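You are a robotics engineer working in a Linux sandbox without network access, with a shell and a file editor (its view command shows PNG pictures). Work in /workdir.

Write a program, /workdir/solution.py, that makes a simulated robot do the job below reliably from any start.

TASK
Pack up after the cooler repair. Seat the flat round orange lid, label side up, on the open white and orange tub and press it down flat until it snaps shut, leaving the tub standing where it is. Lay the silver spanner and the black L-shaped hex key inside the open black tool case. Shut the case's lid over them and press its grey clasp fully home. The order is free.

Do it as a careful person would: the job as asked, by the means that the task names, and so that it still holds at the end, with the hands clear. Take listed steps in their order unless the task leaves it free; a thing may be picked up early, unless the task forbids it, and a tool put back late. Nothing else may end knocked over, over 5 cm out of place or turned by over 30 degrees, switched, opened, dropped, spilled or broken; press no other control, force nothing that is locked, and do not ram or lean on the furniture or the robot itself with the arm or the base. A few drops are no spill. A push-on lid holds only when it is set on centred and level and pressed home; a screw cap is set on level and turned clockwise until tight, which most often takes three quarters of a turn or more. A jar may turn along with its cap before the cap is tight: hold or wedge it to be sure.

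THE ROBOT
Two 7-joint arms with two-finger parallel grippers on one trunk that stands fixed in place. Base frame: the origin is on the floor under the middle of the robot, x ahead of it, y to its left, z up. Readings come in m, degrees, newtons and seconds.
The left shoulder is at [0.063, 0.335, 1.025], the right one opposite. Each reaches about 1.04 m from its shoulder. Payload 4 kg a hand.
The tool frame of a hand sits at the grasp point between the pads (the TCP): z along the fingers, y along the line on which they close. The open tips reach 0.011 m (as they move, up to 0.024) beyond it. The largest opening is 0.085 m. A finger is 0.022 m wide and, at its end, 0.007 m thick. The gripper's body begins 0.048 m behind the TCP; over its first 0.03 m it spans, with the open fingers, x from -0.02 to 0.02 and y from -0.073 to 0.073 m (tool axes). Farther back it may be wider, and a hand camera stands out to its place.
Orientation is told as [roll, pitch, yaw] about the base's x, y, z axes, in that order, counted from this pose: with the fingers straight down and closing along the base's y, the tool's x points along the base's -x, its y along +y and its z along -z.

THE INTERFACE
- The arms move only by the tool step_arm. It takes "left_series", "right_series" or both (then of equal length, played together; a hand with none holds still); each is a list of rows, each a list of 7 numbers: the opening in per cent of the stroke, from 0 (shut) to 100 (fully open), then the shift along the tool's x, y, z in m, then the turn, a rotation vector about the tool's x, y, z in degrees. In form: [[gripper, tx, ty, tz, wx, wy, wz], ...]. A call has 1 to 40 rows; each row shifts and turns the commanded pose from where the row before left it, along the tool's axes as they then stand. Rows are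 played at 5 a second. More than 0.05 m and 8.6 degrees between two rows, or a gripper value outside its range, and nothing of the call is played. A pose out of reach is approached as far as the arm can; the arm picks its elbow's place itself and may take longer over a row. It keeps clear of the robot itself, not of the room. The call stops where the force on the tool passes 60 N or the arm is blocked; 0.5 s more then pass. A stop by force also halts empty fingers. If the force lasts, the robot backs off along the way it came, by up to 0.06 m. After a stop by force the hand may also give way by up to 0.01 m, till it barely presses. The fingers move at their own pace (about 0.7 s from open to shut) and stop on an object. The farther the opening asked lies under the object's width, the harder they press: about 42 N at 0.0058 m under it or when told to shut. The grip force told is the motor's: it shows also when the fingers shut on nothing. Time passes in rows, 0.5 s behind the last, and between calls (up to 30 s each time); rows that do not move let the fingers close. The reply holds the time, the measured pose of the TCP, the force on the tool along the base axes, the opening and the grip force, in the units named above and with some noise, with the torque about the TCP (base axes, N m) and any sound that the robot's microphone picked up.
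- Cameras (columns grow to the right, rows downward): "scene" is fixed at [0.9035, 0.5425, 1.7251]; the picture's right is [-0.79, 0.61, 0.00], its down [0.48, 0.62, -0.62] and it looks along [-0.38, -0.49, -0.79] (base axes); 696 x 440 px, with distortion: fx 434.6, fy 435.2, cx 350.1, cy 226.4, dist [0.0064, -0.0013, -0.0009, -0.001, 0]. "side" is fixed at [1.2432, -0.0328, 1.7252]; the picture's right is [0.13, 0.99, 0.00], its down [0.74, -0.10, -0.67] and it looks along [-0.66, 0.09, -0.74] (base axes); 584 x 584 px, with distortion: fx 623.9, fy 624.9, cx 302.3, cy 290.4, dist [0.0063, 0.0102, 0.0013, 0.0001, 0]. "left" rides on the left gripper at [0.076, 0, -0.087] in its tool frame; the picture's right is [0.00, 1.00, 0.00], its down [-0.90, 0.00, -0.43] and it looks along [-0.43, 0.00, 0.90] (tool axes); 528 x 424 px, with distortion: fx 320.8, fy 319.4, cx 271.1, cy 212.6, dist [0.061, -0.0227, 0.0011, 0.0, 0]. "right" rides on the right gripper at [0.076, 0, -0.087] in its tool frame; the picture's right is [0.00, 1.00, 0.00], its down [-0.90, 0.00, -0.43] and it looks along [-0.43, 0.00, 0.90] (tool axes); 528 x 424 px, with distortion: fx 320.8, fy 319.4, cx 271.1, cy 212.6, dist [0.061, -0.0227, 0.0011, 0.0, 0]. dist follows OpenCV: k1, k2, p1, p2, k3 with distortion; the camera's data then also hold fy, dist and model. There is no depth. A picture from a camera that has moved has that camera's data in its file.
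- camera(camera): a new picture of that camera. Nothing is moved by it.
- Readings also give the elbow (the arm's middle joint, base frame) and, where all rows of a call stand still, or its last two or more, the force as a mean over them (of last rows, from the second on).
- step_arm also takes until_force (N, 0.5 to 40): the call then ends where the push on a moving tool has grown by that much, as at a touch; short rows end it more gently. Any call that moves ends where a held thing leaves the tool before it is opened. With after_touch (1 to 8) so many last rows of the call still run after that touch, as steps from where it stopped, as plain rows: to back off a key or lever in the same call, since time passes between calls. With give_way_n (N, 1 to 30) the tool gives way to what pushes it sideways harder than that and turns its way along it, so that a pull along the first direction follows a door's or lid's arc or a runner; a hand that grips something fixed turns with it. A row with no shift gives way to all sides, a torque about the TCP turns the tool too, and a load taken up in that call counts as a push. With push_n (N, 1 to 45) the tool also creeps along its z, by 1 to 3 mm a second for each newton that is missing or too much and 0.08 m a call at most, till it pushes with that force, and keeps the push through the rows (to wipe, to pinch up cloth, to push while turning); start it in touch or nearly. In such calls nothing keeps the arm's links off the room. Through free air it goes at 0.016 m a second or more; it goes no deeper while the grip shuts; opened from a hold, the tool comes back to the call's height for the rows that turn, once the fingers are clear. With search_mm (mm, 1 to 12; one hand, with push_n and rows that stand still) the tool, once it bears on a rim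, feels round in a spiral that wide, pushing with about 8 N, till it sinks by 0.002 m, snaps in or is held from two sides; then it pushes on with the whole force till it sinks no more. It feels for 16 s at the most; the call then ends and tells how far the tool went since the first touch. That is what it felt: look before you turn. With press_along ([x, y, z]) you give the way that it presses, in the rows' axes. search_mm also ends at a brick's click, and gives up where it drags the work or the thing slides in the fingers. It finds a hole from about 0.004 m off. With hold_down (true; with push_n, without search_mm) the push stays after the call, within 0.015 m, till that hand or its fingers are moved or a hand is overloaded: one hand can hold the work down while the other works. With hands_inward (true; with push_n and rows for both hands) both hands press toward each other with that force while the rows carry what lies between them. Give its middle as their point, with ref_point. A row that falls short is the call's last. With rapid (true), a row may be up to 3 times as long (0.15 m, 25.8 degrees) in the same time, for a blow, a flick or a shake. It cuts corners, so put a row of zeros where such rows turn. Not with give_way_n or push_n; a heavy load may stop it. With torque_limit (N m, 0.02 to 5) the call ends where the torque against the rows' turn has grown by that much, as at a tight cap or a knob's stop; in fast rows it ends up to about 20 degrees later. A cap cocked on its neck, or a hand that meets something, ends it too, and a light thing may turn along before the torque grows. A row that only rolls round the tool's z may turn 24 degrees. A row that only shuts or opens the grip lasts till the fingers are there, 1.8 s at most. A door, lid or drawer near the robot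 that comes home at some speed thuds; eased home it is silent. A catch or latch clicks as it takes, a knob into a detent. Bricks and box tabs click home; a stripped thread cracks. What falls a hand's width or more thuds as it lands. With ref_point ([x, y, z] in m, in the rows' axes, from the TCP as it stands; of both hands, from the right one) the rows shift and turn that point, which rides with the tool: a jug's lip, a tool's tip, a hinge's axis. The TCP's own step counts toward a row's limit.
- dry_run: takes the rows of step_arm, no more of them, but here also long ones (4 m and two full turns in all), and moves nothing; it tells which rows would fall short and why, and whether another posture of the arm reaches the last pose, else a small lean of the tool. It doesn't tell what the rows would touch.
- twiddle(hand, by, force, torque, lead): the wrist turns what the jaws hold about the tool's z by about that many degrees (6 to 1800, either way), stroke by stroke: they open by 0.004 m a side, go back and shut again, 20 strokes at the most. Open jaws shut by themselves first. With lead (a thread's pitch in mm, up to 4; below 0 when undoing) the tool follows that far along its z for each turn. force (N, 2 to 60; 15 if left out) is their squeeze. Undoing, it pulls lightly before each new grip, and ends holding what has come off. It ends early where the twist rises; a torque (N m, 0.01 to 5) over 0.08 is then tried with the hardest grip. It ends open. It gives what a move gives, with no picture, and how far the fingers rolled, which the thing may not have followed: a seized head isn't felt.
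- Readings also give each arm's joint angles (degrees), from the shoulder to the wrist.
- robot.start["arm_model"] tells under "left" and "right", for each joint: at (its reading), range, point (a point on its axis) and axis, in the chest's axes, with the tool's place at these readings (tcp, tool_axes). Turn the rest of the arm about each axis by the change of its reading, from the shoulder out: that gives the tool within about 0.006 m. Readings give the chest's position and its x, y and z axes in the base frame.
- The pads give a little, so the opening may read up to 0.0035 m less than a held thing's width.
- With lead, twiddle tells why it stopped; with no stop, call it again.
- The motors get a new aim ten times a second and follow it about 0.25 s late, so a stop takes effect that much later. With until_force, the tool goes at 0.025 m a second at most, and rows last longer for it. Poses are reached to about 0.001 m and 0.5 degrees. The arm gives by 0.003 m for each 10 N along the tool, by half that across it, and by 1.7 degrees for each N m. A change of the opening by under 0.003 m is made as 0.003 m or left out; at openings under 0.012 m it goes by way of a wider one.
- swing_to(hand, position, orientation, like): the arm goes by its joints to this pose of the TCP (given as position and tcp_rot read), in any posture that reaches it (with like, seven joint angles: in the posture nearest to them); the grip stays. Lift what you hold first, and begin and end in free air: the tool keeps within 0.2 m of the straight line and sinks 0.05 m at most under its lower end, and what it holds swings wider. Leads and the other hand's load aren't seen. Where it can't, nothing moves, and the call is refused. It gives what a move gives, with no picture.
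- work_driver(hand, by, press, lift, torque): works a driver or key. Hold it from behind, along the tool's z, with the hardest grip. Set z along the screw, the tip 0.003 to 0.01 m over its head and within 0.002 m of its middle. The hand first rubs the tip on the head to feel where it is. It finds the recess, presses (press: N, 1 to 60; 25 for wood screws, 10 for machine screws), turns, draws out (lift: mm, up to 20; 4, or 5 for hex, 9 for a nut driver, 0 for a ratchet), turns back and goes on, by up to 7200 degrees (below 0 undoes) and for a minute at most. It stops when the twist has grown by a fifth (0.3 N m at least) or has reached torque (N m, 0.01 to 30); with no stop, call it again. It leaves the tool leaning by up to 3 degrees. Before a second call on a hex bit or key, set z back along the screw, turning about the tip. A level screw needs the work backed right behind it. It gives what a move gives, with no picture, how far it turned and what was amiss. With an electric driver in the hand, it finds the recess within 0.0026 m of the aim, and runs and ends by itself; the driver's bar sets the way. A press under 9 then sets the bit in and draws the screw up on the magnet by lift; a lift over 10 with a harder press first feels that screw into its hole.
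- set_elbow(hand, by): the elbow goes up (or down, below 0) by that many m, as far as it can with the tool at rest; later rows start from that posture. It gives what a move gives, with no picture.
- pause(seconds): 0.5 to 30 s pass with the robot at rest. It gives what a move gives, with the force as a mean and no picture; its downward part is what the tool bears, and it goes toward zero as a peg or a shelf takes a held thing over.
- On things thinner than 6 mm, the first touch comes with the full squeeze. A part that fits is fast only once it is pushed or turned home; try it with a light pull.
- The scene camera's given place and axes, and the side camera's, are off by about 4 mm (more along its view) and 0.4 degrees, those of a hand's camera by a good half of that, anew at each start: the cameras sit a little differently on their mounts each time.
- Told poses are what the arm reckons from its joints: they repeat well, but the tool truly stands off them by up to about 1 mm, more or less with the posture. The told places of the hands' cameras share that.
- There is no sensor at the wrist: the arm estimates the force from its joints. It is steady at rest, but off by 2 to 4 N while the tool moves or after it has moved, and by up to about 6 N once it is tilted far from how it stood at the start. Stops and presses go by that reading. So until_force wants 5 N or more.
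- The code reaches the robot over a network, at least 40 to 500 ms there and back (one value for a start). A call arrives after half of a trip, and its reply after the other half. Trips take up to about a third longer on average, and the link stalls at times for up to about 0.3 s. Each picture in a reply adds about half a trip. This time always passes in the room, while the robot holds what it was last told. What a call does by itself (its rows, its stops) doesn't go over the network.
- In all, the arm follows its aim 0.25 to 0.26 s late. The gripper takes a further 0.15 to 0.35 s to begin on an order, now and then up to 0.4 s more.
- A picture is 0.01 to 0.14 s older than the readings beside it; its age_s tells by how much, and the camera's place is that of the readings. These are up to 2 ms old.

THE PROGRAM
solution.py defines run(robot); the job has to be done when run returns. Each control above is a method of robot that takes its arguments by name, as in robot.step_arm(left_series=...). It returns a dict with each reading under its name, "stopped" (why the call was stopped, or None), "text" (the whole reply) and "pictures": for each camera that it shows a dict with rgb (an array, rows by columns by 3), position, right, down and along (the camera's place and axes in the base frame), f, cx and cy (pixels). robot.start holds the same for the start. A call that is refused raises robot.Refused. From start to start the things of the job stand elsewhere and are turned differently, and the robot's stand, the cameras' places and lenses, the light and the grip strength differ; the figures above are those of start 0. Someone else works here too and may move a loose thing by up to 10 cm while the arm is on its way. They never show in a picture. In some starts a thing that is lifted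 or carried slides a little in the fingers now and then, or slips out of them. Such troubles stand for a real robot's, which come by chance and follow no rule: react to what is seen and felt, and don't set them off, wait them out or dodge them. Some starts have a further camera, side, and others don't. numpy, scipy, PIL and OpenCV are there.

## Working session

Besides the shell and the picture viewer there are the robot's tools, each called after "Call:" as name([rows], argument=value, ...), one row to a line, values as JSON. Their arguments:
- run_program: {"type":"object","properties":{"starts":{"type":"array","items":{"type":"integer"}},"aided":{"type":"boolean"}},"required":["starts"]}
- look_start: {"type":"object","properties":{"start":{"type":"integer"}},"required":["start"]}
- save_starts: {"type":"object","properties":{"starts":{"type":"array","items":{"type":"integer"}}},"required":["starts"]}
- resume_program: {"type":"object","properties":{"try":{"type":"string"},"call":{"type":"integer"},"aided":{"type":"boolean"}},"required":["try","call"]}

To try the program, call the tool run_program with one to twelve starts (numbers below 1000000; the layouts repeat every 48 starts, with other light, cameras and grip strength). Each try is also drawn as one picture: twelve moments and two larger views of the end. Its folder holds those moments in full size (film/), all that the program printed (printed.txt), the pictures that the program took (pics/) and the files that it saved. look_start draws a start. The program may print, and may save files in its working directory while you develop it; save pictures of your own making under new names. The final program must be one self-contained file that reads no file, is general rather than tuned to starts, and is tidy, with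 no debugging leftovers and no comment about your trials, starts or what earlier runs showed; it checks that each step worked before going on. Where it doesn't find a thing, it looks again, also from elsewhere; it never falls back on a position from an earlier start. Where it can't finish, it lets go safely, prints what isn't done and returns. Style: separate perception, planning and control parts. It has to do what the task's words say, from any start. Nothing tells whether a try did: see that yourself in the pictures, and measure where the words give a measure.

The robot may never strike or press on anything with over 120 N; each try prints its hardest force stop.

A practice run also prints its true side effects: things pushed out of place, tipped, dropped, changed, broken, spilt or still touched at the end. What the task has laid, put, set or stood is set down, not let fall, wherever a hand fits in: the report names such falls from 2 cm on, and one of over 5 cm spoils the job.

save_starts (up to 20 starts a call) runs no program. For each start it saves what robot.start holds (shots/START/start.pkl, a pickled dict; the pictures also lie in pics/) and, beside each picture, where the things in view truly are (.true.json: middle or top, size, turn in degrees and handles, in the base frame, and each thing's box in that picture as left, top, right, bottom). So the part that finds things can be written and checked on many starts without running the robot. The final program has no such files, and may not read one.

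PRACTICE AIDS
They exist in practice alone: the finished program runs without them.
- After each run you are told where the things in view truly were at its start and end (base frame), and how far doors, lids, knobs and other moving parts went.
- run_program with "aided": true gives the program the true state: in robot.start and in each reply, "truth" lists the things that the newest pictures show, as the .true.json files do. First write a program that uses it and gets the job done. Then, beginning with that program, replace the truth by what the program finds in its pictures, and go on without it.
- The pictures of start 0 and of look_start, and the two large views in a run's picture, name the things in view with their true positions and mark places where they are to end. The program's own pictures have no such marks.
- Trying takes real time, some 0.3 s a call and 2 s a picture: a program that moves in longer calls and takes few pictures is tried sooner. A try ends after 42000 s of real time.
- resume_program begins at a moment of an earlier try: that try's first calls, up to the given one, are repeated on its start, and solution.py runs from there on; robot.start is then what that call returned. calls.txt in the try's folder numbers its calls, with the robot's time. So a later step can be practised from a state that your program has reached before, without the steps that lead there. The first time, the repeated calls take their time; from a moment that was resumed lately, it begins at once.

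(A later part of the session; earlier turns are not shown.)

```bash
cd /workdir && sed -n 1,330p src/p2*.py
```

```text
# ================================================================ perception

class View:
    """One picture with its camera, and the colour measures that the finders work on.

    The measures are relative to the bench's wood in the same picture, which takes out
    the exposure. Pixels that the robot itself covers are NaN.
    """
    THIN = 3    # masks and silhouettes are worked out on every third pixel

    def __init__(self, picture, robot_balls=np.zeros((0, 4)), shift=np.zeros(3), scene=None):
        axes = np.column_stack([picture["right"], picture["down"], picture["along"]])
        self.axes = Rotation.from_matrix(axes).as_matrix()
        self.eye = picture["position"] + self.axes @ shift
        self.K = np.array([[picture["f"], 0, picture["cx"]],
                           [0, picture.get("fy", picture["f"]), picture["cy"]], [0, 0, 1.0]])
        self.dist = np.array(picture.get("dist", [0] * 5), float)
        rgb = cv2.GaussianBlur(np.asarray(picture["rgb"], np.float32), (0, 0), 0.7)
        self.shape = rgb.shape[:2]
        rows, columns = np.mgrid[:self.shape[0]:self.THIN, :self.shape[1]:self.THIN]
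        self.rays = self.rays_through(np.stack([columns, rows], -1))
        rgb[self.full_size(self.covered_by(robot_balls))] = np.nan
        r, g, b = np.moveaxis(rgb, -1, 0)
        wood = (r - b > 0.3 * r + 8) & (r < 2.1 * g)
        if scene and scene.bench:   # the floor and the cooler are brownish too
            bare = wood & self.full_size(self.bare_bench(scene))
            wood = bare if bare.mean() > 0.01 else wood
        tint = (r - b) / (r + b + 10)
        wood_warm, wood_tint, wood_red = 80.0, 0.5, 150.0
        if wood.mean() > 0.01:
            wood_warm, wood_tint, wood_red = (np.percentile(image[wood], 60) for image in (r - b, tint, r))
        self.warm = (r - b) / wood_warm     # near 0 on black, grey and white, glare or not
        self.tint = tint / wood_tint        # likewise, but near 1 on the wood even in deep shadow
        self.bright = r / wood_red
        self.pale = b / wood_red
        self.crimson = (r - 2 * g) / wood_red

    def rays_through(self, pixels):
        flat = cv2.undistortPoints(pixels.reshape(-1, 1, 2).astype(float), self.K, self.dist)[:, 0]
        rays = np.column_stack([flat, np.ones(len(flat))]) @ self.axes.T
        return (rays / np.linalg.norm(rays, axis=1, keepdims=True)).reshape(*pixels.shape[:-1], 3)

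    def covered_by(self, balls):
        to = balls[:, :3] - self.eye
        far = np.linalg.norm(to, axis=1)
        radius = balls[:, 3] + 0.004
        seen = (to @ self.axes[:, 2] > radius) & (far > 1.5 * radius)
        to, far, radius = to[seen], far[seen], radius[seen]
        return (self.rays @ to.T > np.sqrt(far ** 2 - radius ** 2)).any(-1)

    def thinned(self, image):
        return image[::self.THIN, ::self.THIN]

    def full_size(self, mask):
        return np.kron(mask, np.ones((self.THIN, self.THIN), bool))[:self.shape[0], :self.shape[1]]

    def pixels(self, points):
        local = (points - self.eye) @ self.axes
        depth = np.maximum(local[..., 2], 0.01)
        x, y = local[..., 0] / depth, local[..., 1] / depth
        r2 = np.minimum(x * x + y * y, 2.0)
        k1, k2, p1, p2, k3 = self.dist
        gain = 1 + r2 * (k1 + r2 * (k2 + r2 * k3))
        u = x * gain + 2 * p1 * x * y + p2 * (r2 + 2 * x * x)
        v = y * gain + p1 * (r2 + 2 * y * y) + 2 * p2 * x * y
        return np.stack([self.K[0, 0] * u + self.K[0, 2], self.K[1, 1] * v + self.K[1, 2]], -1)

    def sample(self, image, points):
        """The image's values where these points show."""
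        uv = self.pixels(points)
        return ndimage.map_coordinates(image, [uv[..., 1], uv[..., 0]], order=1, cval=np.nan)

    def pixel_size(self, point):
        return np.linalg.norm(point - self.eye) / self.K[0, 0]

    def ground(self, height=0.0):
        """Where the thinned pixels' rays meet the level at this height over the bench."""
        far = (BENCH + height - self.eye[2]) / np.minimum(self.rays[..., 2], -0.05)
        return self.eye + far[..., None] * self.rays

    def silhouette(self, blocks, grow=0.0):
        """The thinned pixels that these blocks cover."""
        mask = np.zeros(self.rays.shape[:2], np.uint8)
        for block in blocks:
            uv = np.clip(self.pixels(block.corners(grow)) / self.THIN, -2000, 2000)
            cv2.fillConvexPoly(mask, cv2.convexHull(np.round(uv * 8).astype(np.int32)), 1, shift=3)
        return mask.view(bool)

    def bare_bench(self, scene):
        """The thinned pixels that show the bench near the robot, and nothing that is known to stand on it."""
        ground = self.ground()
        return scene.bench.holds(ground) & (np.abs(ground[..., :2]).max(-1) < 1.2) & ~self.silhouette(scene.standing())

    def without(self, image, blocks, grow=0.004):
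        """The image with these blocks blanked out."""
        return np.where(self.full_size(self.silhouette(blocks, grow)), np.nan, image)


def climb(score, start, steps, halvings=3):
    """The parameters near start at which score is highest, and that score."""
    best, value = np.array(start, float), score(np.array(start, float))
    single = [sign * step for step in np.diag(steps) if step.any() for sign in (1, -1)]
    double = [a + b for a, b in itertools.combinations(single, 2) if (a + b).any()]
    for scale in 0.5 ** np.arange(halvings + 1):
        for _ in range(15):
            before = value
            for moves in (single, double):
                for move in moves if value <= before else ():
                    tried = score(best + scale * move)
                    if tried > value:
                        best, value = best + scale * move, tried
            if value <= before:
                break
    return best, value


def agreement(contrast, full):
    """From -1 to 1, how well a contrast bears a shape out; 0 where nothing is seen."""
    return np.tanh(np.nan_to_num(contrast) / full)


def work_area(height, step, around=None, reach=0.16):
    """A level grid of points over the part of the bench that the arms reach, or round a place."""
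    low, high = ((0.2, -0.9), (1.06, 0.72)) if around is None else (around[:2] - reach, around[:2] + reach)
    x, y = np.meshgrid(np.arange(low[0], high[0], step), np.arange(low[1], high[1], step), indexing="ij")
    return np.stack([x, y, np.full_like(x, BENCH + height)], -1)


def peaks(scores, count, apart):
    """Indices of the highest local maxima of a map."""
    tops = np.argwhere(scores == ndimage.maximum_filter(scores, apart))
    return [tuple(i) for i in tops[np.argsort(-scores[tuple(tops.T)])[:count]]]


# ---------------------------------------------------------------- the hands' cameras

CAMERA_PLACE = np.array([0.076, 0.0, -0.086])   # as told, in the tool's axes
CAMERA_AXES = turn((0, 1, 0), -25.5) @ yawed(90)

Mount = namedtuple("Mount", "shift quality")    # how far a camera sits off its told place, in its own axes

# Edges of an open finger that show against the scene: from, to, outward direction, number of points.
FINGER_EDGES = (((0.01, 0.043, 0.011), (0.01, 0.047, 0.011), (0.7, 0, 0.7), 5),
                ((0.007, 0.0425, 0.011), (-0.007, 0.0425, 0.011), (0, -0.7, 0.7), 8),
                ((-0.01, 0.0425, 0.008), (-0.01, 0.0425, -0.017), (-0.7, -0.7, 0), 10))


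def find_mount(picture):
    """Where a hand's camera truly sits, from where the hand's own open fingers show in its picture."""
    view = View(picture)
    light = np.log(view.bright + 0.1)
    points = np.vstack([np.linspace(a, b, count) for a, b, _, count in FINGER_EDGES])
    outward = np.vstack([[out] * count for _, _, out, count in FINGER_EDGES])
    points, outward = (np.vstack([x, x * (1, -1, 1)]) @ CAMERA_AXES for x in (points - CAMERA_PLACE, outward))
    mount = Mount(np.zeros(3), 0.0)
    for gap in (0.003, 0.0015, 0.0007):
        def score(shift):
            probes = np.stack([points - gap * outward, points + gap * outward]) - shift
            finger, behind = view.sample(light, view.eye + probes @ view.axes.T)
            return agreement(behind - finger, 0.7).mean()

        mount = Mount(*climb(score, mount.shift, [gap] * 3, 2))
    return mount


# ---------------------------------------------------------------- bench and cooler

def find_border(views, origin, inward, span, offsets, tilts):
    """The straight border of the wood: its offset from origin along inward, its tilt, its quality."""
    along = np.arange(*span, 0.01)[:, None]

    def score(offset, tilt):
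        normal = yawed(tilt) @ inward
        line = origin + offset * inward + along * np.cross(UP, normal)
        total = 0.0
        for view in views:
            gap = 2 * view.pixel_size(origin + offset * inward) * normal
            wood, floor, far = view.sample(view.warm, np.stack([line + gap, line - gap, line - 8 * gap]))
            total += np.sum(agreement(wood - np.fmax(floor, far), 0.3))
        return total / len(along)

    start = max(itertools.product(offsets, tilts), key=lambda x: score(*x))
    (offset, tilt), quality = climb(lambda x: score(*x), start, (0.002, 0.5))
    return offset, tilt, quality


def find_bench(views):
    x, yaw, quality = find_border(views, on_bench(0, 0), heading(0), (-0.6, 0.6),
                                  np.arange(0.15, 0.7, 0.004), range(-6, 7, 2))
    if quality < 0.25:
        return None
    front = Placed(x, 0, yaw)
    end, _, quality = find_border(views, front.origin, -front.axes[:, 1], (0.02, 0.5),
                                  np.arange(-0.9, -0.3, 0.004), [0])
    return Bench(*front.at(0, -end if quality > 0.25 else 0.9, 0)[:2], yaw)


def find_bench_edge(view, bench, near):
    """The bench, with its front edge measured anew beside a place."""
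    inward = bench.axes[:, 0]
    foot = on_bench(*(near - bench.depth(near) * inward)[:2])
    offset, _, quality = find_border([view], foot, inward, (-0.15, 0.15), np.arange(-0.016, 0.017, 0.001), [0])
    return Bench(*bench.at(offset, 0, 0)[:2], bench.yaw) if quality > 0.2 else bench


def fit_silhouette(views, evidence, shape, starts, steps):
    """The parameters for which shape's blocks cover the most evidence in all views."""
    def score(x):
        blocks = shape(x)
        return sum(weights[view.silhouette(blocks)].sum() for view, weights in zip(views, evidence))

    likely = sorted(starts, key=score, reverse=True)[:6]
    return max((climb(score, x, steps) for x in likely), key=lambda fit: fit[1])[0]


def find_cooler(views, bench):
    evidence, red_points = [], []
    for view in views:
        coloured = np.clip(2 * view.thinned(view.warm) - 0.6, 0, 1)
        weights = np.nan_to_num(coloured * np.clip(view.thinned(view.crimson) / 0.12, -1, 1))
        weights *= bench.holds(view.ground())
        evidence.append(weights)
        red_points.append(view.ground(0.05)[weights > 0.6])
    red_points = np.vstack(red_points)
    if len(red_points) < 100:
        return None
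    x, y, _ = np.median(red_points, axis=0)
    starts = itertools.product(x + np.arange(-0.06, 0.25, 0.06), y + np.arange(-0.24, 0.25, 0.06),
                               range(-90, 90, 15))
    return Cooler(*fit_silhouette(views, evidence, lambda p: [Cooler(*p).red_part()], starts, (0.03, 0.03, 6)))


# ---------------------------------------------------------------- tool case

def case_evidence(view, bench):
    """For each thinned pixel: 1 if it is black as the case is, -1 if it is wood."""
    black = np.clip(np.minimum(0.42 - view.thinned(view.warm), 0.88 - view.thinned(view.tint)) / 0.15, -1, 1)
    too_pale = np.clip((view.thinned(view.pale) - 0.75) / 0.1, 0, 1)
    black = np.where(black > 0, black * (1 - too_pale) * bench.holds(view.ground()), black)
    return np.nan_to_num(black)


def block_outline(view, block, spacing):
    """Points on those edges of a block that bound it in the picture, and the outward direction at each."""
    points, outward = [np.zeros((0, 3))], [np.zeros((0, 3))]
    eye = (view.eye - block.centre) @ block.axes
    for along in range(3):
        i, j = (along + 1) % 3, (along + 2) % 3
        length = block.half[along] - spacing
        for a, b in itertools.product((1, -1), repeat=2):
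            if length > 0 and (a * eye[i] > block.half[i]) != (b * eye[j] > block.half[j]):
                off = a * block.half[i] * block.axes[:, i] + b * block.half[j] * block.axes[:, j]
                spots = np.linspace(-length, length, int(2 * length / spacing) + 1)
                normal = unit(np.cross(block.axes[:, along], view.eye - block.centre - off))
                points.append(block.centre + off + np.outer(spots, block.axes[:, along]))
                outward.append(np.tile(normal * np.sign(normal @ off), (len(spots), 1)))
    return np.vstack(points), np.vstack(outward)


def outline_agreement(view, tint, block, spacing, gap):
    """How well the picture shows something grey inside the block's outline, and wood outside."""
    points, outward = block_outline(view, block, spacing)
    inside, outside = view.sample(tint, np.stack([points - gap * outward, points + gap * outward]))
    return agreement(outside - inside, 0.5).sum()


def fit_case_outline(views, case):
    """The case moved a little, so that its edges meet those in the pictures; and how well they do."""
    tints = [view.without(view.tint, case.lids() if case.opening else [], 0.006) for view in views]
    pose = (*case.origin[:2], case.yaw)
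    for gap in (0.008, 0.004, 0.002):
        def score(p):
            moved = case.put(*p)
            met = sum(outline_agreement(view, tint, block, spacing, max(gap, 1.5 * view.pixel_size(case.origin)))
                      for view, tint in zip(views, tints) for block, spacing in moved.outlined())
            return met - (moved.moved_from(case) / 0.01) ** 2

        pose, quality = climb(score, pose, (gap, gap, 300 * gap), 2)
    return case.put(*pose), quality


def find_case(views, bench, others, last=None, lid_known=False):
    """The case and how its lid stands. It is sought near its last place, if there is one."""
    evidence = []
    for view in views:
        weights = case_evidence(view, bench)
        evidence.append(np.where(view.silhouette(others), np.minimum(weights, 0), weights))
    if last is None:
        dark = np.vstack([view.ground(0.03)[ndimage.binary_erosion(weights > 0.5, iterations=4)]
                          for view, weights in zip(views, evidence)])
        if len(dark) < 50:
            return None
        centre, yaws = np.median(dark, axis=0), range(0, 360, 20)
    else:
        centre, yaws = last.origin, last.yaw + np.array([-25, 0, 25])

    def covered(case):
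        return np.concatenate([weights[view.silhouette(case.shell())] for view, weights in zip(views, evidence)])

    def fit(opening, free):
        def case_at(p):
            return Case(*p[:3], np.clip(p[3], *Case.STAYS_OPEN) if free else opening)

        shifts = np.arange(-0.1, 0.11, 0.05)
        starts = itertools.product(centre[0] + shifts, centre[1] + shifts, yaws, [opening])
        return case_at(fit_silhouette(views, evidence, lambda p: case_at(p).shell(), starts, (0.02, 0.02, 8, 6 * free)))

    if lid_known:
        rough = fit(last.opening, False)
        case, quality = fit_case_outline(views, last.put(*rough.origin[:2], rough.yaw))
        unmoved, unmoved_quality = fit_case_outline(views, last)
        if unmoved_quality > 0.7 * quality and covered(unmoved).sum() > 0.85 * covered(case).sum():
            case = unmoved
    else:
        favour_shut = 1.08 if last is not None and last.opening == 0 else 0.8   # a lid seen edge-on hardly shows
        case = max(fit(97, True), fit(0, False),
                   key=lambda found: covered(found).sum() * (1 if found.opening else favour_shut))
        case, _ = fit_case_outline(views, case)
        if case.opening:
            upright, laid_back = (covered(Case(*case.origin[:2], case.yaw, end)).sum() for end in Case.STAYS_OPEN)
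            case.opening_in_doubt = covered(case).sum() - min(upright, laid_back) < 70
    black = covered(case)
    return case if black.sum() > max(250, (0.6 if lid_known else 0.7) * np.abs(black).sum()) else None


# ---------------------------------------------------------------- round things

RING = heading(np.arange(0, 360, 10))
```

```bash
cd /workdir && sed -n 330,640p src/p2*.py
```

```text
def disc_agreement(view, image, radius, centres):
    """How well the image shows a disc of this radius, lighter than what is round it, at these centres."""
    gap = 1.5 * view.pixel_size(centres.reshape(-1, 3).mean(0))
    radii = np.array([radius - gap, radius + gap]).reshape(2, *[1] * (centres.ndim + 1))
    inside, outside = view.sample(image, centres[..., None, :] + RING * radii)
    return agreement(inside - outside, 0.5).mean(-1)


def label_agreement(view, centres):
    """How well the picture shows the lid's white label, with orange round it, at these centres."""
    return disc_agreement(view, view.pale - 0.5 * view.warm, LABEL_RADIUS, centres)


def rim_agreement(view, centres):
    """How well the picture shows the tub's white rim, against the wood or against the paste."""
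    gap = 1.3 * view.pixel_size(centres.reshape(-1, 3).mean(0))
    radii = np.array([TUB_RADIUS - gap, TUB_RADIUS + gap, TUB_RADIUS - 0.002 + gap, TUB_RADIUS - 0.002 - gap])
    rim, wood, wall, paste = view.sample(view.pale, centres[..., None, :] + RING * radii.reshape(
        4, *[1] * (centres.ndim + 1)))
    facing = RING @ unit(view.eye - centres.reshape(-1, 3).mean(0)) > 0.25
    return agreement(np.where(facing, wall - paste, rim - wood), 0.25).mean(-1)


def find_circle(view, image, agree, radius, height, accept, around=None):
    """The best place at this height for a round thing that accept bears out, and its quality."""
    step = 0.004
    grid = work_area(height, step, around, reach=0.1)
    edges = np.nan_to_num(np.hypot(*np.gradient(view.sample(image, grid))))
    ring = cv2.circle(np.zeros((35, 35), np.float32), (17, 17), int(round(radius / step)), 1)
    votes = cv2.filter2D(np.minimum(edges, 0.1).astype(np.float32), -1, ring)
    found = [(on_bench(0, 0, height), 0.0)]
    for centre in itertools.islice(filter(accept, (grid[index] for index in peaks(votes, 80, 5))), 6):
        place, quality = climb(lambda p: agree(view, on_bench(*p, height)), centre[:2], (0.003, 0.003), 4)
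        if accept(on_bench(*place, height)):
            found.append((on_bench(*place, height), quality))
    return max(found, key=lambda sighting: sighting[1])


def disc_mean(view, image, centre, radii):
    values = view.sample(image, centre + RING * np.reshape(radii, (-1, 1, 1)))
    return np.nanmean(values) if np.isfinite(values).mean() > 0.4 else np.nan


def has_room(scene, centre):
    """Whether a tub or lid can stand here; the cooler has round stickers."""
    return scene.cooler is None or scene.cooler.red_part().distance(centre) > 0.045


def best_sighting(sightings, least):
    thing, quality = max(sightings, key=lambda sighting: sighting[1])
    return thing if quality > least else None


def find_lid(views, scene, heights=(LID_HEIGHT, LID_ON_TUB), around=None):
    """The middle of the orange lid's top, at that of these heights over the bench which fits its size."""
    def sighting(view, height):
        def accept(centre):
            return (has_room(scene, centre)
                    and disc_mean(view, view.pale, centre, [0.02, 0.03]) > 0.85
                    and disc_mean(view, view.tint, centre, [0.02, 0.03]) < 0.37
                    and disc_mean(view, view.warm, centre, [0.047, 0.052]) > 0.65
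                    and disc_mean(view, view.bright, centre, [0.047, 0.052]) > 1.05)

        return find_circle(view, view.pale, label_agreement, LABEL_RADIUS, height, accept, around)

    least = 0.62 if around is None else 0.45
    return best_sighting(itertools.starmap(sighting, itertools.product(views, heights)), least)


def find_upturned_lid(views, scene, around=None):
    """The same for a lid that lies on the bench with its label down: an orange disc, brighter than the wood."""
    def sighting(view):
        image = view.without(1.2 * view.bright + 0.6 * view.warm, scene.standing(but=("lid",)))

        def accept(centre):
            return (disc_mean(view, view.tint, centre, [0.02, 0.03]) > 0.3
                    and disc_mean(view, view.bright, centre, [0.02, 0.035, 0.05]) > 1.1)

        return find_circle(view, image, lambda _, centres: disc_agreement(view, image, LID_RADIUS, centres),
                           LID_RADIUS, LID_HEIGHT, accept, around)

    return best_sighting(map(sighting, views), 0.55)


def find_lying_lid(view, scene):
    """The lid, near where it was last seen on the bench."""
    if scene.lid_upturned:
        return find_upturned_lid([view], scene, scene.lid)
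    return find_lid([view], scene, [LID_HEIGHT], scene.lid)


def find_tub(views, scene):
    """The middle of the open tub's rim."""
    def sighting(view):
        def accept(centre):
            return (has_room(scene, centre)
                    and disc_mean(view, view.warm, centre, [0.015, 0.025, 0.035]) > 0.5
                    and disc_mean(view, view.bright, centre, [0.015, 0.03, 0.045]) > 0.95)

        return find_circle(view, view.pale, rim_agreement, TUB_RADIUS, TUB_HEIGHT, accept)

    return best_sighting(map(sighting, views), 0.45)


def looks_unchanged(before, after, thing, hiding):
    """Whether two pictures from one place show the same where a thing stood and is not hidden."""
    change = after.thinned(after.tint - before.tint)[after.silhouette([thing]) & ~after.silhouette(hiding, 0.002)]
    change = np.abs(change[np.isfinite(change)])
    return len(change) < 10 or np.mean(change > 0.45) < 0.25


def has_left(before, after, case):
    """Whether, of two pictures from one place, the later one shows wood where the open case stood."""
    lid = after.silhouette([case.lid()]) & after.silhouette([case.lid(Case.STAYS_OPEN[1])])     # it may fall back
    black = (after.silhouette([case.tray()]) | lid) & (before.thinned(before.tint) < 0.5)
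    change = after.thinned(after.tint - before.tint)[black]
    return np.sum(change > 0.45) > 10 + 0.03 * len(change)


def find_clutter(views, bench, known):
    """Other grey things that stand on the bench, as low cylinders."""
    step, height = 0.005, 0.03
    grid = work_area(height, step)
    warmth = np.array([view.sample(view.without(view.warm, known, 0.015), grid) for view in views])
    grey = (np.nan_to_num(warmth).max(0) < 0.42) & np.isfinite(warmth).any(0) & bench.holds(grid - (0.03, -0.03, 0))
    labels, count = ndimage.label(ndimage.binary_opening(grey, np.ones((9, 9))))
    blocks = []
    for index in range(1, count + 1):
        (x, y), radius = cv2.minEnclosingCircle(grid[labels == index][:, :2].astype(np.float32))
        blocks.append(upright_cylinder(on_bench(x, y), radius + step, 0.05))
    return blocks


# ---------------------------------------------------------------- tools

def tool_probes(kind):
    """Triples of points (on the tool, and off it on two sides) in its own axes, with their weights."""
    triples, weights = [], []
    for a, b, width in kind.bars:
        a, b = np.array([*a, 0]), np.array([*b, 0])
        across = (width / 2 + 0.0045) * np.cross(UP, unit(b - a))
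        if kind is SPANNER:
            a, b = 0.72 * a, 0.72 * b
        spots = np.linspace(a, b, int(np.linalg.norm(b - a) / 0.007) + 2)
        triples += [(p, p + across, p - across) for p in spots]
        weights += [np.sqrt(np.linalg.norm(b - a)) / len(spots)] * len(spots)
    for place, yaw in kind.ends:
        end, out = np.array([*place, 0]), heading(yaw)
        depths = (0.019, 0.023) if kind is SPANNER else (0.003, 0.008)
        for inside, outside in zip(depths, (0.004, 0.012)):
            triples.append((end - inside * out, end + outside * out, end + outside * out))
            weights.append(0.035)
    return np.array(triples), np.array(weights) / sum(weights)


def contrast_on_bench(view, kind, scene):
    """An image of the open bench in which this kind of tool is darker than the wood."""
    warm = np.log(np.maximum(view.warm, 0) + 0.3)
    image = warm - 0.7 * np.log(view.pale + 0.1) if kind is SPANNER else warm + np.log(view.bright + 0.1)
    return np.where(view.full_size(scene.bench.holds(view.ground())), view.without(image, scene.standing()), np.nan)


def contrast_in_case(view, kind, scene):
    """The same for the floor of the case."""
    light = np.log(view.bright + 0.05)
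    if kind is HEX_KEY:     # a sheen may run along its middle
        sheen = int(0.004 / view.pixel_size(scene.case.origin)) + 1
        light = np.minimum(light, ndimage.grey_opening(np.nan_to_num(light), size=sheen))
    image = view.without(light * (-1.0 if kind is SPANNER else 2.0), scene.case.lids())
    image[~view.full_size(view.silhouette([scene.case.floor()]))] = np.nan
    if kind is HEX_KEY and np.isfinite(image).any():    # or the floor beside the spanner would pass for dark
        image = np.minimum(image, np.nanmedian(image) + 0.15)
    return image


def contrast_across_wall(view, kind, scene):
    """The same for both. Silver shows against the walls too."""
    if kind is SPANNER:
        return view.without(-1.3 * np.log(view.pale + 0.1), scene.standing(but=("case",)) + scene.case.lids())
    return np.fmax(contrast_on_bench(view, kind, scene), contrast_in_case(view, kind, scene))


CONTRASTS = {ON_BENCH: contrast_on_bench, IN_CASE: contrast_in_case, ACROSS_WALL: contrast_across_wall}


def has_tool_colour(view, kind, points):
    """Whether a bar on the wood is silver, or black, as this kind of tool is; points are its probes."""
    def ratio(image):
        values = view.sample(image, points) + 0.03
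        ratios = values[:, 0] / np.maximum(values[:, 1:].mean(1), 0.01)
        return np.nanmedian(ratios) if np.isfinite(ratios).any() else np.nan

    if kind is SPANNER:
        return ratio(view.pale) > 1.3 and ratio(view.tint) < 0.58
    return ratio(view.pale) < 1.35 and ratio(view.bright) < 0.8


def credit(scene, kind, level, points, yaw):
    """How far a line at this yaw through each point may be trusted: shadows run along walls and along tools."""
    if kind is SPANNER or level == ON_BENCH:
        return 1.0
    case, shaft = scene.case, points[..., None, :] + kind.spine[:13:3, :1] * heading(yaw)
    if level == IN_CASE:
        doubtful = case.is_over_wall(shaft, 0.015).all(-1)
    else:
        doubtful = ~(case.is_over_wall(shaft, 0.008).any(-1) & case.crosses_wall(points, yaw))
    for tool in scene.stowed.values():
        if abs(wrapped(yaw - tool.yaw, 180)) < 15:
            doubtful |= np.abs((points - tool.origin) @ tool.axes[:, 1]) < 0.02
    return np.where(doubtful, 0.6 * (level == IN_CASE), 1.0)


def centred_spanner(view, image, spanner):
    """The spanner, slid along its length until its heads meet those in the image."""
    x, y = np.meshgrid(np.linspace(-0.12, 0.12, 241), np.linspace(-0.02, 0.02, 41))
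    strip = view.sample(image, spanner.at(np.stack([x, y, np.full_like(x, spanner.level + 0.004)], -1)))
    evidence = np.nan_to_num(np.tanh((np.nanmedian(strip) - strip) / 0.3) - 0.35)
    shift, _ = max(itertools.product(np.linspace(-0.04, 0.04, 81), (1, -1)),
                   key=lambda way: evidence[on_spanner(way[1] * (x - way[0]), y)].sum())
    return spanner.put(spanner.at(shift, 0, 0), 0)


def tool_sighting(view, kind, scene, around, level):
    """The best place for the tool at one of the three levels, and its quality."""
    step, height = 0.002, level + kind.thickness / 2
    triples, weights = tool_probes(kind)
    if level == ACROSS_WALL:    # the key's short leg may hang down out of sight
        weights = weights * np.where(triples[:, 0, 1] > 0, 0.2, 1)
        weights /= weights.sum()
    grid = work_area(height, step, around)
    sides = (1,) if kind is SPANNER else (1, -1)
    clear = 0.5 if level == ACROSS_WALL else 0.25   # the contrast that counts as clear

    def quality(values, full):
        return agreement(np.minimum(values[..., 1], values[..., 2]) - values[..., 0], full) @ weights

    image = CONTRASTS[level](view, kind, scene)
    top = view.sample(image, grid)
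    if np.isnan(top).all():
        return None, 0.0
    filled = np.nan_to_num(top, nan=np.nanmedian(top))
    groove = ndimage.grey_closing(filled, size=11) - filled
    groove[np.isnan(top) | (filled > ndimage.minimum_filter(filled, 3) + 0.1)] = 0
    if level == ACROSS_WALL:    # its middle may be over the wall, where nothing shows
        groove = ndimage.maximum_filter(groove, 3) + scene.case.is_over_wall(grid, 0.008)
        groove[~scene.case.is_over_wall(grid, 0.07)] = 0
    most = 6000 if level == ACROSS_WALL else 1500
    spots = np.argwhere(groove > max(0.15, np.partition(groove.ravel(), -most)[-most]))
    if not len(spots):
        return None, 0.0
    rough = []
    for side, yaw in itertools.product(sides, range(0, 360 if len(sides) > 1 else 180, 4)):
        offsets = np.round((triples * (1, side, 0)) @ yawed(yaw).T / step).astype(int)
        rows = np.clip(spots[:, 0, None, None] + offsets[..., 0], 0, top.shape[0] - 1)
        columns = np.clip(spots[:, 1, None, None] + offsets[..., 1], 0, top.shape[1] - 1)
        scores = quality(top[rows, columns], clear) * credit(scene, kind, level, grid[tuple(spots.T)], yaw)
        rough.append((scores.max(), side, yaw, tuple(spots[scores.argmax()])))
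    fits = [(None, 0.0)]
    for _, side, yaw, spot in sorted(rough, reverse=True)[:4]:
        def probes(p):
            return on_bench(p[0], p[1], height) + (triples * (1, side, 0)) @ yawed(p[2]).T

        start = (*grid[spot][:2], yaw)
        pose, _ = climb(lambda p: quality(view.sample(image, probes(p)), 1.0), start, (0.002, 0.002, 2))
        if level != ON_BENCH or has_tool_colour(view, kind, probes(pose)):
            place, values = on_bench(*pose[:2]), view.sample(image, probes(pose))
            under = scene.case.level_at(place) if level == ACROSS_WALL else level
            trust = credit(scene, kind, level, place, pose[2])
            if level == IN_CASE:    # what lies against a wall does not show
                trust = trust / max(np.isfinite(values).all(1) @ weights, 0.62)
            fits.append((Tool(kind, *pose, side < 0, under), trust * quality(values, clear)))
    tool, best = max(fits, key=lambda fit: fit[1])
    return centred_spanner(view, image, tool) if tool and kind is SPANNER and level != ACROSS_WALL else tool, best


def find_tool(views, kind, scene, around=None, level=ON_BENCH):
    """The tool, where most of it is in sight."""
    sightings = [tool_sighting(view, kind, scene, around, level) for view in views]
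    return best_sighting(sightings, 0.46 if level == ACROSS_WALL else 0.7)


def find_tool_again(view, tool, scene):
    """The tool near where it was last seen, if it has hardly moved."""
    leans = scene.may_lean(tool)
    found = find_tool([view], tool.kind, scene, tool.origin, ACROSS_WALL if leans else tool.level)
    if found is None:
        return None
    yaw = tool.yaw + wrapped(found.yaw - tool.yaw, 180 if tool.kind is SPANNER else 360)
    found = Tool(tool.kind, *found.origin[:2], yaw, found.mirrored, tool.level)
    return found if found.moved_from(tool) < (0.035 if leans else 0.02) else None


def find_stray_tool(view, kind, scene, around):
    """The tool near a place, or in the case, or leaning on the case's wall."""
    case = scene.case
    flat = find_tool([view], kind, scene, around) or find_tool([view], kind, scene, case.origin, IN_CASE)
    if flat and not case.bears(flat):
        return flat
    return find_tool([view], kind, scene, around if flat is None else flat.origin, ACROSS_WALL) or flat
```

```bash
cd /workdir && sed -n 1,440p src/p3*.py
```

```text
# ================================================================ planning

STROKE = 0.085      # the gripper's largest opening


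def tip_reach(opening):
    """How far the finger tips stand beyond the TCP; they swing forward as they shut."""
    return np.sqrt(0.0575 ** 2 - (0.037 - (STROKE - opening) / 2) ** 2) - 0.033


FINGER_BALLS = 10   # so many of a hand's balls, the first ones, are its fingers


def hand_balls(opening):
    """Balls (x, y, z, radius in the tool's axes) that fill the hand up to the wrist."""
    tip, half = tip_reach(opening), opening / 2
    finger = [(x, half + 0.004, tip - back, 0.007) for x in (-0.005, 0.005) for back in (0.007, 0.019)]
    finger += [(0, half + 0.008, tip - 0.033, 0.013)]
    linkage = [(0, half + 0.015, tip - 0.05, 0.018), (0, 0.039 + 0.38 * half, -0.052, 0.02),
               (0, 0.046 + 0.15 * half, -0.075, 0.019), (0.056, 0.027, -0.15, 0.024)]
    middle = [(0, 0, -0.07, 0.028), (-0.04, 0, -0.1, 0.024), (0.081, 0, -0.097, 0.026),
              (0.056, 0, -0.15, 0.024), (0, 0, -0.31, 0.06)]
    middle += [(0, 0, z, 0.043) for z in (-0.11, -0.145, -0.18, -0.215, -0.255)]
    mirror = np.array([1, -1, 1, 1])
    return np.vstack([finger, finger * mirror, linkage, linkage * mirror, middle])


def carried(balls, poses):
    """The balls in the base frame, for each of these poses of the tool."""
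    places, axes = np.array([pose.p for pose in poses]), np.array([pose.R for pose in poses])
    centres = places[:, None] + np.einsum("nij,bj->nbi", axes, balls[:, :3])
    return np.concatenate([centres, np.broadcast_to(balls[:, 3:], (*centres.shape[:2], 1))], -1)


class Arm:
    """One arm's kinematics, from the model that the robot gives. Joint angles are in radians."""
    WRIST = 0.31    # from the wrist's middle to the TCP

    def __init__(self, start, hand):
        model, chest = start["arm_model"][hand], np.array(start["chest axes"]).T
        origin = np.array(start["chest position"])
        self.zero = np.radians(model["at"])
        self.low, self.high = np.radians(model["range"]).T
        self.points = np.array(model["point"]) @ chest.T + origin
        self.axes = np.array([unit(axis) for axis in model["axis"]]) @ chest.T
        self.tool = Pose(chest @ model["tcp"] + origin,
                         Rotation.from_matrix(chest @ np.array(model["tool_axes"]).T).as_matrix())
        self.cross = np.array([np.cross(np.eye(3), axis) for axis in self.axes])
        self.shoulder = self.points[1]

    def forward(self, q):
        """The tool's pose, and a point on each joint's axis and that axis."""
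        d = (q - self.zero)[:, None, None]
        turns = np.eye(3) + np.sin(d) * self.cross + (1 - np.cos(d)) * self.cross @ self.cross
        R, t = np.eye(3), np.zeros(3)
        points, axes = np.empty((7, 3)), np.empty((7, 3))
        for i in range(7):
            points[i], axes[i] = R @ self.points[i] + t, R @ self.axes[i]
            R = R @ turns[i]
            t = points[i] - R @ self.points[i]
        return Pose(R @ self.tool.p + t, R @ self.tool.R), points, axes

    def link_balls(self, q):
        """Balls that fill the forearm and the outer part of the upper arm."""
        _, points, _ = self.forward(q)
        centres = np.vstack([np.linspace(points[5], points[3], 7)[1:], np.linspace(points[3], points[1], 8)[1:5]])
        return np.column_stack([centres, np.full(len(centres), 0.055)])

    def balls(self, q, hand):
        """The hand's balls and the links', in this posture."""
        return np.vstack([carried(hand, [self.forward(q)[0]])[0], self.link_balls(q)])

    def stretch(self, poses):
        """How far the wrist is from the shoulder, for each pose."""
        return np.linalg.norm([pose.p - self.WRIST * pose.R[:, 2] - self.shoulder for pose in poses], axis=1)

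    def give(self, point):
        """How far the arm gives for each newton at this point: the farther out, the softer it is."""
        return 0.0019 * level_gap(point, self.shoulder) ** 2

    def firmest_push(self, point):
        """The force that the arm can keep up there; where it gives by more, it counts as blocked."""
        return 0.039 / self.give(point)

    def solve(self, goal, q, rounds=25):
        """The posture near q that reaches the pose, whatever the joints' ranges; or None."""
        for _ in range(rounds):
            pose, points, axes = self.forward(q)
            error = np.r_[goal.p - pose.p, 0.3 * Rotation.from_matrix(goal.R @ pose.R.T).as_rotvec()]
            if error @ error < 1e-7:
                return q
            J = np.vstack([np.cross(axes, pose.p - points).T, 0.3 * axes.T])
            change = J.T @ np.linalg.solve(J @ J.T + 1e-4 * np.eye(6), error)
            q = q + change * min(1, 0.5 / np.abs(change).max())
        return None

    def within(self, q, spare=0.07):
        return q is not None and (q > self.low + spare).all() and (q < self.high - spare).all()

    def follow(self, q, poses):
        """The postures that the arm runs through along these poses, or None if it cannot."""
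        postures = []
        for pose in poses:
            before, q = q, self.solve(pose, q, 12)
            if not self.within(q) or np.abs(q - before).max() > 0.7:
                return None
            postures.append(q)
        return postures

    def strain(self, q):
        """How awkward a posture is: near the joints' ends, twisted, or with a straight wrist."""
        nearness = np.minimum(q - self.low, self.high - q)
        return (2 * np.sum(np.maximum(0.4 - nearness, 0) ** 2) + 0.1 * q[2] ** 2 + 0.015 * (q[4] ** 2 + q[6] ** 2)
                + max(0.3 - abs(q[5]), 0))

    def postures(self, pose):
        """Different postures that reach the pose with the elbow up, the easiest first."""
        wrist = pose.p - self.WRIST * pose.R[:, 2] - self.shoulder
        found = []
        for twist, (roll, bend) in itertools.product((0, -0.7, 0.7), ((0, 1), (1.6, 1.2), (-1.6, 1.2), (0, -0.7))):
            q = np.array([-np.arctan2(wrist[1], wrist[0]) + twist, 0.4, twist, 1.5, roll, bend, 0.0])
            spin = self.forward(q)[0].R.T @ pose.R[:, 0]
            q[6] = np.arctan2(spin[1], spin[0])
            q = self.solve(pose, q)
            if q is not None:
                q = (q + np.pi) % (2 * np.pi) - np.pi
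                if self.within(q) and all(np.abs(q - other).max() > 0.25 for other in found):
                    found.append(q)
        return sorted(found, key=self.strain)


class Option:
    """One way to do a step: a hand, the poses it goes through, and what that costs.

    touches names the things that the fingers may touch, ignores those left out of the check.
    load holds balls for what the hand carries. begun tells that the hand is in the first pose
    already. Further details become attributes.
    """

    def __init__(self, cost, hand, poses, opening=0.0, touches=(), ignores=(), load=None, begun=False, **details):
        self.cost, self.hand, self.poses, self.opening = cost, hand, poses, opening
        self.touches, self.ignores, self.load, self.begun = touches, ignores, load, begun
        self.postures = self.route = None   # filled in by the planner; no route means a straight way
        vars(self).update(details)

    def resembles(self, other):
        mine, its = self.poses[0], other.poses[0]
        return (self.hand == other.hand and np.linalg.norm(mine.p - its.p) < 0.04
                and np.linalg.norm(turn_between(mine.R, its.R)) < 12)


def loaded_hand(opening, load):
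    """A hand's balls with its load's put first, and how many of them are meant to touch things."""
    balls = hand_balls(opening)
    return (balls, FINGER_BALLS) if load is None else (np.vstack([load, balls]), FINGER_BALLS + len(load))


class Planner:
    """Picks among options those that the arm reaches clear of everything, and finds the way there."""
    ENOUGH_ROOM = 0.025
    TRAVEL_ROOMS = (0.06, 0.02)     # the room that is wished for on the way, and the least
    LONGEST, SHORTEST = 0.726, 0.25     # from shoulder to wrist

    def __init__(self, arms, scene, postures, failed=()):
        self.arms, self.postures, self.failed, self.reserved = arms, dict(postures), failed, {}
        self.blocks = scene.blocks()
        self.blocks["pole"] = Block((-0.05, 0, 1.3), (0, 0, 0.6), radius=0.03, margin=0.015)
        self.blocks["platform"] = Block((0.05, 0, 0.7), (0.125, 0.46, 0.04), margin=0.015)
        for hand, arm in arms.items():
            self.blocks[hand + " shoulder"] = Block(arm.shoulder - 0.14 * UP, (0, 0, 0.16), radius=0.05)

    def supposing(self, hand, q):
        """A planner for the time when this arm stands in that posture."""
        later = copy.copy(self)
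        later.postures = {**self.postures, hand: q}
        return later

    def with_blocks(self, changes):
        """A planner for the time when these things stand elsewhere, or are gone (None)."""
        later = copy.copy(self)
        later.blocks = {name: block for name, block in {**self.blocks, **changes}.items() if block}
        return later

    def reserving(self, plan):
        """A planner for the other arm, which keeps out of all the room that this plan needs."""
        later, arm = copy.copy(self), self.arms[plan.hand]
        balls = loaded_hand(plan.opening, plan.load)[0]
        postures = [self.postures[plan.hand], *plan.postures[::3], plan.postures[-1]]
        later.reserved = {plan.hand: np.vstack([arm.balls(q, balls) for q in postures])}
        return later

    def other_arm(self, hand):
        other = other_hand(hand)
        if other in self.reserved:
            return self.reserved[other]
        return self.arms[other].balls(self.postures[other], hand_balls(STROKE / 2))

    def gaps(self, balls, other_arm, touching=0, touches=(), ignores=()):
        """Things by poses: the clearance of these balls (poses by balls by 4), whose first ones may touch some."""
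        flat = balls.reshape(-1, 4)
        to_arm = cdist(flat[:, :3], other_arm[:, :3]) - flat[:, 3:] - other_arm[:, 3]
        gaps = [to_arm.reshape(len(balls), -1).min(1) - 0.015]
        for name, block in self.blocks.items():
            if name not in ignores:
                mine = balls[:, touching:] if name in touches else balls
                gaps.append((block.distance(mine[..., :3]) - mine[..., 3]).min(1) - block.margin)
        return np.array(gaps)

    def room(self, balls, other_arm):
        return self.gaps(balls, other_arm).min()

    def hand_gaps(self, option, poses, other_arm):
        balls, touching = loaded_hand(option.opening, option.load)
        return self.gaps(carried(balls, poses), other_arm, touching, option.touches, option.ignores)

    def crowding(self, room):
        """What it costs to have so little room."""
        return np.where(room > 0, 1.5 * np.maximum(1 - room / self.ENOUGH_ROOM, 0) ** 2, np.inf)

    def within_reach(self, option):
        stretch = self.arms[option.hand].stretch(option.poses)
        return self.SHORTEST < stretch.min() and stretch.max() < self.LONGEST

    def ranked(self, options, others):
        """The options that are in reach and clear of everything, the cheapest first."""
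        queue = sorted((option.cost, i, False, option) for i, option in enumerate(options))
        while queue:
            _, i, checked, option = heapq.heappop(queue)
            if checked:
                yield option
            elif self.within_reach(option):
                gaps = self.hand_gaps(option, traced(option.poses), others[option.hand])
                if option.begun:    # what is too near already only must not come nearer
                    gaps += np.maximum(0.004 - gaps[:, :1], 0)
                if gaps.min() > 0:
                    stretch = self.arms[option.hand].stretch(option.poses).max()
                    option.cost += self.crowding(gaps.min()) + 15 * max(stretch - 0.7, 0)
                    option.cost += 0.6 * sum(map(option.resembles, self.failed))
                    heapq.heappush(queue, (option.cost, i, True, option))

    def plans(self, options, tries=40):
        """The options that can be done, the best first, each with its postures and route."""
        others = {hand: self.other_arm(hand) for hand in HANDS}
        ready = []
        for option in itertools.chain(itertools.islice(self.ranked(options, others), tries), [None]):
            ready.sort(key=lambda plan: plan.cost)
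            while ready and (option is None or ready[0].cost < option.cost + 0.2 or len(ready) > 7):
                plan = ready.pop(0)
                if plan.route is None or self.find_route(plan, others[plan.hand]):
                    yield plan
            if option and self.find_postures(option, others[option.hand]):
                ready.append(option)

    def best(self, options):
        return next(self.plans(options), None)

    def travelling_hand(self, option):
        """Empty hands travel open, so that their camera sees."""
        return loaded_hand(STROKE if option.load is None else option.opening, option.load)[0]

    def clear_on_the_way(self, hand, postures, balls, other_arm, wanted):
        """Whether a way keeps its distance; near its ends, no more than the ends have is asked."""
        rooms = np.array([self.room(self.arms[hand].balls(q, balls)[None], other_arm) for q in postures])
        count = np.arange(len(rooms))
        asked = np.minimum(rooms[0] + 0.003 * count, rooms[-1] + 0.003 * count[::-1]) - 0.004
        return rooms[-1] > 0 and (rooms > np.minimum(asked, wanted)).all()

    def first_postures(self, option, other_arm):
        """Postures in the option's first pose, each with whether it takes a swing to get there."""
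        arm, now = self.arms[option.hand], self.postures[option.hand]
        if option.begun:
            return [(now, False)]
        firsts = [(q, True) for q in arm.postures(option.poses[0])[:4]]
        straight = arm.follow(now, between(arm.forward(now)[0], option.poses[0], 0.03, 8))
        if straight and self.clear_on_the_way(option.hand, [now] + straight, self.travelling_hand(option),
                                              other_arm, self.TRAVEL_ROOMS[0]):
            firsts.insert(0, (straight[-1], False))
        return firsts

    def find_postures(self, option, other_arm):
        arm, now = self.arms[option.hand], self.postures[option.hand]
        way, found = traced(option.poses), []
        for first, swung in self.first_postures(option, other_arm):
            postures = arm.follow(first, way)
            if postures and self.room(np.array([arm.link_balls(q) for q in postures]), other_arm) > 0.01:
                travel = 0.25 + 0.04 * np.abs(first - now).max() if swung else 0
                found.append((max(map(arm.strain, postures)) + travel, postures, [] if swung else None))
        if found:
            strain, option.postures, option.route = min(found, key=lambda entry: entry[0])
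            option.cost += strain
        return bool(found)

    def find_route(self, option, other_arm):
        return any(self.find_roomy_route(option, other_arm, wanted) for wanted in self.TRAVEL_ROOMS)

    def find_roomy_route(self, option, other_arm, wanted):
        """Postures to swing through to the option's first one: directly, or by way of higher ones."""
        hand, arm = option.hand, self.arms[option.hand]
        start, goal = self.postures[hand], option.postures[0]
        balls = self.travelling_hand(option)

        def raised(q):
            pose = arm.forward(q)[0]
            shifts = [0.1 * UP, -0.1 * pose.R[:, 2], 0.2 * UP - 0.06 * pose.R[:, 2], (1.27 - pose.p[2]) * UP]
            ways = [arm.follow(q, between(pose, shifted(pose, shift), 0.05, 90)) for shift in shifts]
            return [way[-1] for way in ways if way]

        def drawn_in(q):
            return np.array([q[0], -0.2, 0.0, 1.3, q[4], np.clip(q[5], -1.3, 1.3), q[6]])

        nodes = [start, goal] + raised(start) + raised(goal) + [drawn_in(start), drawn_in(goal)]
        queue, done = [(0.0, [0])], set()
        while queue:
            length, path = heapq.heappop(queue)
            if path[-1] in done:
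                continue
            if len(path) > 1:
                a, b = nodes[path[-2]], nodes[path[-1]]
                steps = np.linspace(a, b, int(np.abs(b - a).max() / 0.07) + 2)
                if not self.clear_on_the_way(hand, steps, balls, other_arm, wanted):
                    continue
            done.add(path[-1])
            if path[-1] == 1:
                option.route = [q for i, j in zip(path, path[1:]) for q in self.short_swings(arm, nodes[i], nodes[j])]
                return True
            for j in set(range(len(nodes))) - done:
                heapq.heappush(queue, (length + 0.3 + np.linalg.norm(nodes[j] - nodes[path[-1]]), path + [j]))
        return False

    def short_swings(self, arm, a, b):
        """The swing from a to b, cut into pieces in each of which the tool keeps near a straight line."""
        places = np.array([arm.forward(q)[0].p for q in np.linspace(a, b, 7)])
        astray = np.linalg.norm(places - np.linspace(places[0], places[-1], 7), axis=1).max()
        if astray < 0.1 and places[:, 2].min() > min(places[0, 2], places[-1, 2]) - 0.025:
            return [b]
        return self.short_swings(arm, a, (a + b) / 2) + self.short_swings(arm, (a + b) / 2, b)


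# ---------------------------------------------------------------- ways to look and to press

CAMERA_AIM = 15     # what lies this far from the fingers' direction shows above their tips
FINGER_HALF_WIDTH, FINGER_END = 0.011, 0.007


def survey_pose(y, x=0.44):
    """High over the bench's front, with the camera looking down and ahead."""
    return Pose(np.array([x, y, 1.35]), tool_axes(leaning(43, 0), heading(0)))


def parking_options(hand):
    """Out of the other arm's way, with a view of this side of the bench."""
    ys = (0.36, 0.46, 0.58) if hand == "left" else (-0.38, -0.48, -0.6)
    return [Option(i, hand, [survey_pose(y)], STROKE) for i, y in enumerate(ys)]


def viewing_options(planner, target, hands=HANDS, avoid=()):
    """Poses from which a hand's camera has a free sight of the target, away from the eyes in avoid."""
    for hand in hands:
        outward = yaw_of(target - planner.arms[hand].shoulder)
        other_arm = planner.other_arm(hand)
        for far, tilt, swivel in itertools.product((0.4, 0.5, 0.62, 0.74), (5, 18, 32, 44, 54), (0, -35, 35, -70, 70)):
            sight = leaning(tilt, outward + swivel)
            eye = target - far * sight
            line = np.linspace(target - 0.12 * sight, eye, 10)
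            if planner.room(np.column_stack([line, np.linspace(0.05, 0.02, 10)])[None], other_arm) < -0.01:
                continue
            across = np.cross(UP, heading(outward + swivel))
            R = tool_axes(turn(across, -CAMERA_AIM) @ sight, heading(outward + swivel) + UP)
            seen_before = sum(np.linalg.norm(eye - old) < 0.15 for old in avoid)
            yield Option(tilt / 50 + abs(swivel) / 300 + far + seen_before, hand,
                         [Pose(eye - R @ CAMERA_PLACE, R)], STROKE)


def tip_on(point, R, opening=0.0):
    """The pose in which the lowest part of the finger tips is on the point."""
    half = np.array([FINGER_HALF_WIDTH, opening / 2 + FINGER_END])
    lowest = -half * np.clip(R[2, :2] / 0.15, -1, 1)
    tips = point - R[:, :2] @ lowest
    tips[2] = point[2] + np.abs(R[2, :2]) @ half
    return Pose(tips - tip_reach(opening) * R[:, 2], R)


def backed_off(pose, far):
    return shifted(pose, -far * pose.R[:, 2])


def fingertip_axes(planner, hand, point, leans, swivels):
    """(cost, axes) for shut fingers that come down on a point: upright and unturned costs least."""
    outward = yaw_of(point - planner.arms[hand].shoulder)
    for lean in leans:
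        for swivel, spin in itertools.product(swivels if lean else (0,), (0, -60, 60, -110, 110)):
            R = tool_axes(leaning(lean, outward + swivel), heading(outward + swivel)) @ yawed(spin)
            yield lean / 50 + abs(swivel) / 400 + abs(spin) / 300, R


def stroke_options(planner, points, touches, hands=HANDS):
    """Shut finger tips come down on the first point and go on through the others."""
    for hand in hands:
        for cost, R in fingertip_axes(planner, hand, points[0], (0, 12, 22, 31, 38), (0, -30, 30)):
            poses = [tip_on(point, R) for point in points]
            yield Option(cost, hand, [backed_off(poses[0], 0.12), *poses, shifted(poses[-1], 0.03 * UP),
                                      backed_off(poses[-1], 0.1)], touches=touches)


# ---------------------------------------------------------------- ways to stow a tool

CARRY_HEIGHT = 0.048    # just over the case's wall: a tool that slips does not fall far
OVER_LID = 0.265


def tool_opening(kind):
    return kind.grip_width + 0.019


def tool_grip_pose(tool, lean, side, off_middle):
    R = tool_axes(leaning(lean, tool.yaw), side * tool.axes[:, 0])
    return tip_on(tool.at(off_middle, 0, tool.level), R, tool.kind.grip_width)


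def lifted_tool(tool, grip):
    return shifted(grip, (CARRY_HEIGHT - tool.level) * UP)


def tool_grip_options(tool, scene):
    """A flat tool is held by the whole ends of upright fingers, or by their corners: not in between.

    At the case, it is held off its middle if that keeps the fingers clear of the walls and of what lies inside.
    """
    case, opening = scene.case, tool_opening(tool.kind)
    at_case = case.tray().distance(tool.origin) < 0.03
    in_the_way = case.walls() + [other.block() for other in scene.stowed.values()]
    (start, _), (end, _), _ = tool.kind.bars[0]
    places = [x for x in (0, -0.014, 0.014, -0.028, 0.028, -0.042, 0.042)
              if start + 0.01 < x < end - 0.007 and case.level_at(tool.at(x, 0, 0)) == tool.level] if at_case else [0]
    for off_middle, lean, side in itertools.product(places, (0, -22, 22, -28, 28, -35, 35), (1, -1)):
        grip = tool_grip_pose(tool, lean, side, off_middle)
        fingers = carried(hand_balls(opening)[:FINGER_BALLS], [grip])[0]
        room = min((block.distance(fingers[:, :3]) - fingers[:, 3]).min() for block in in_the_way)
        for hand in HANDS if room > 0.002 else ():
            yield Option(abs(lean) / 40 + 15 * abs(off_middle) + 80 * max(0.008 - room, 0), hand,
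```

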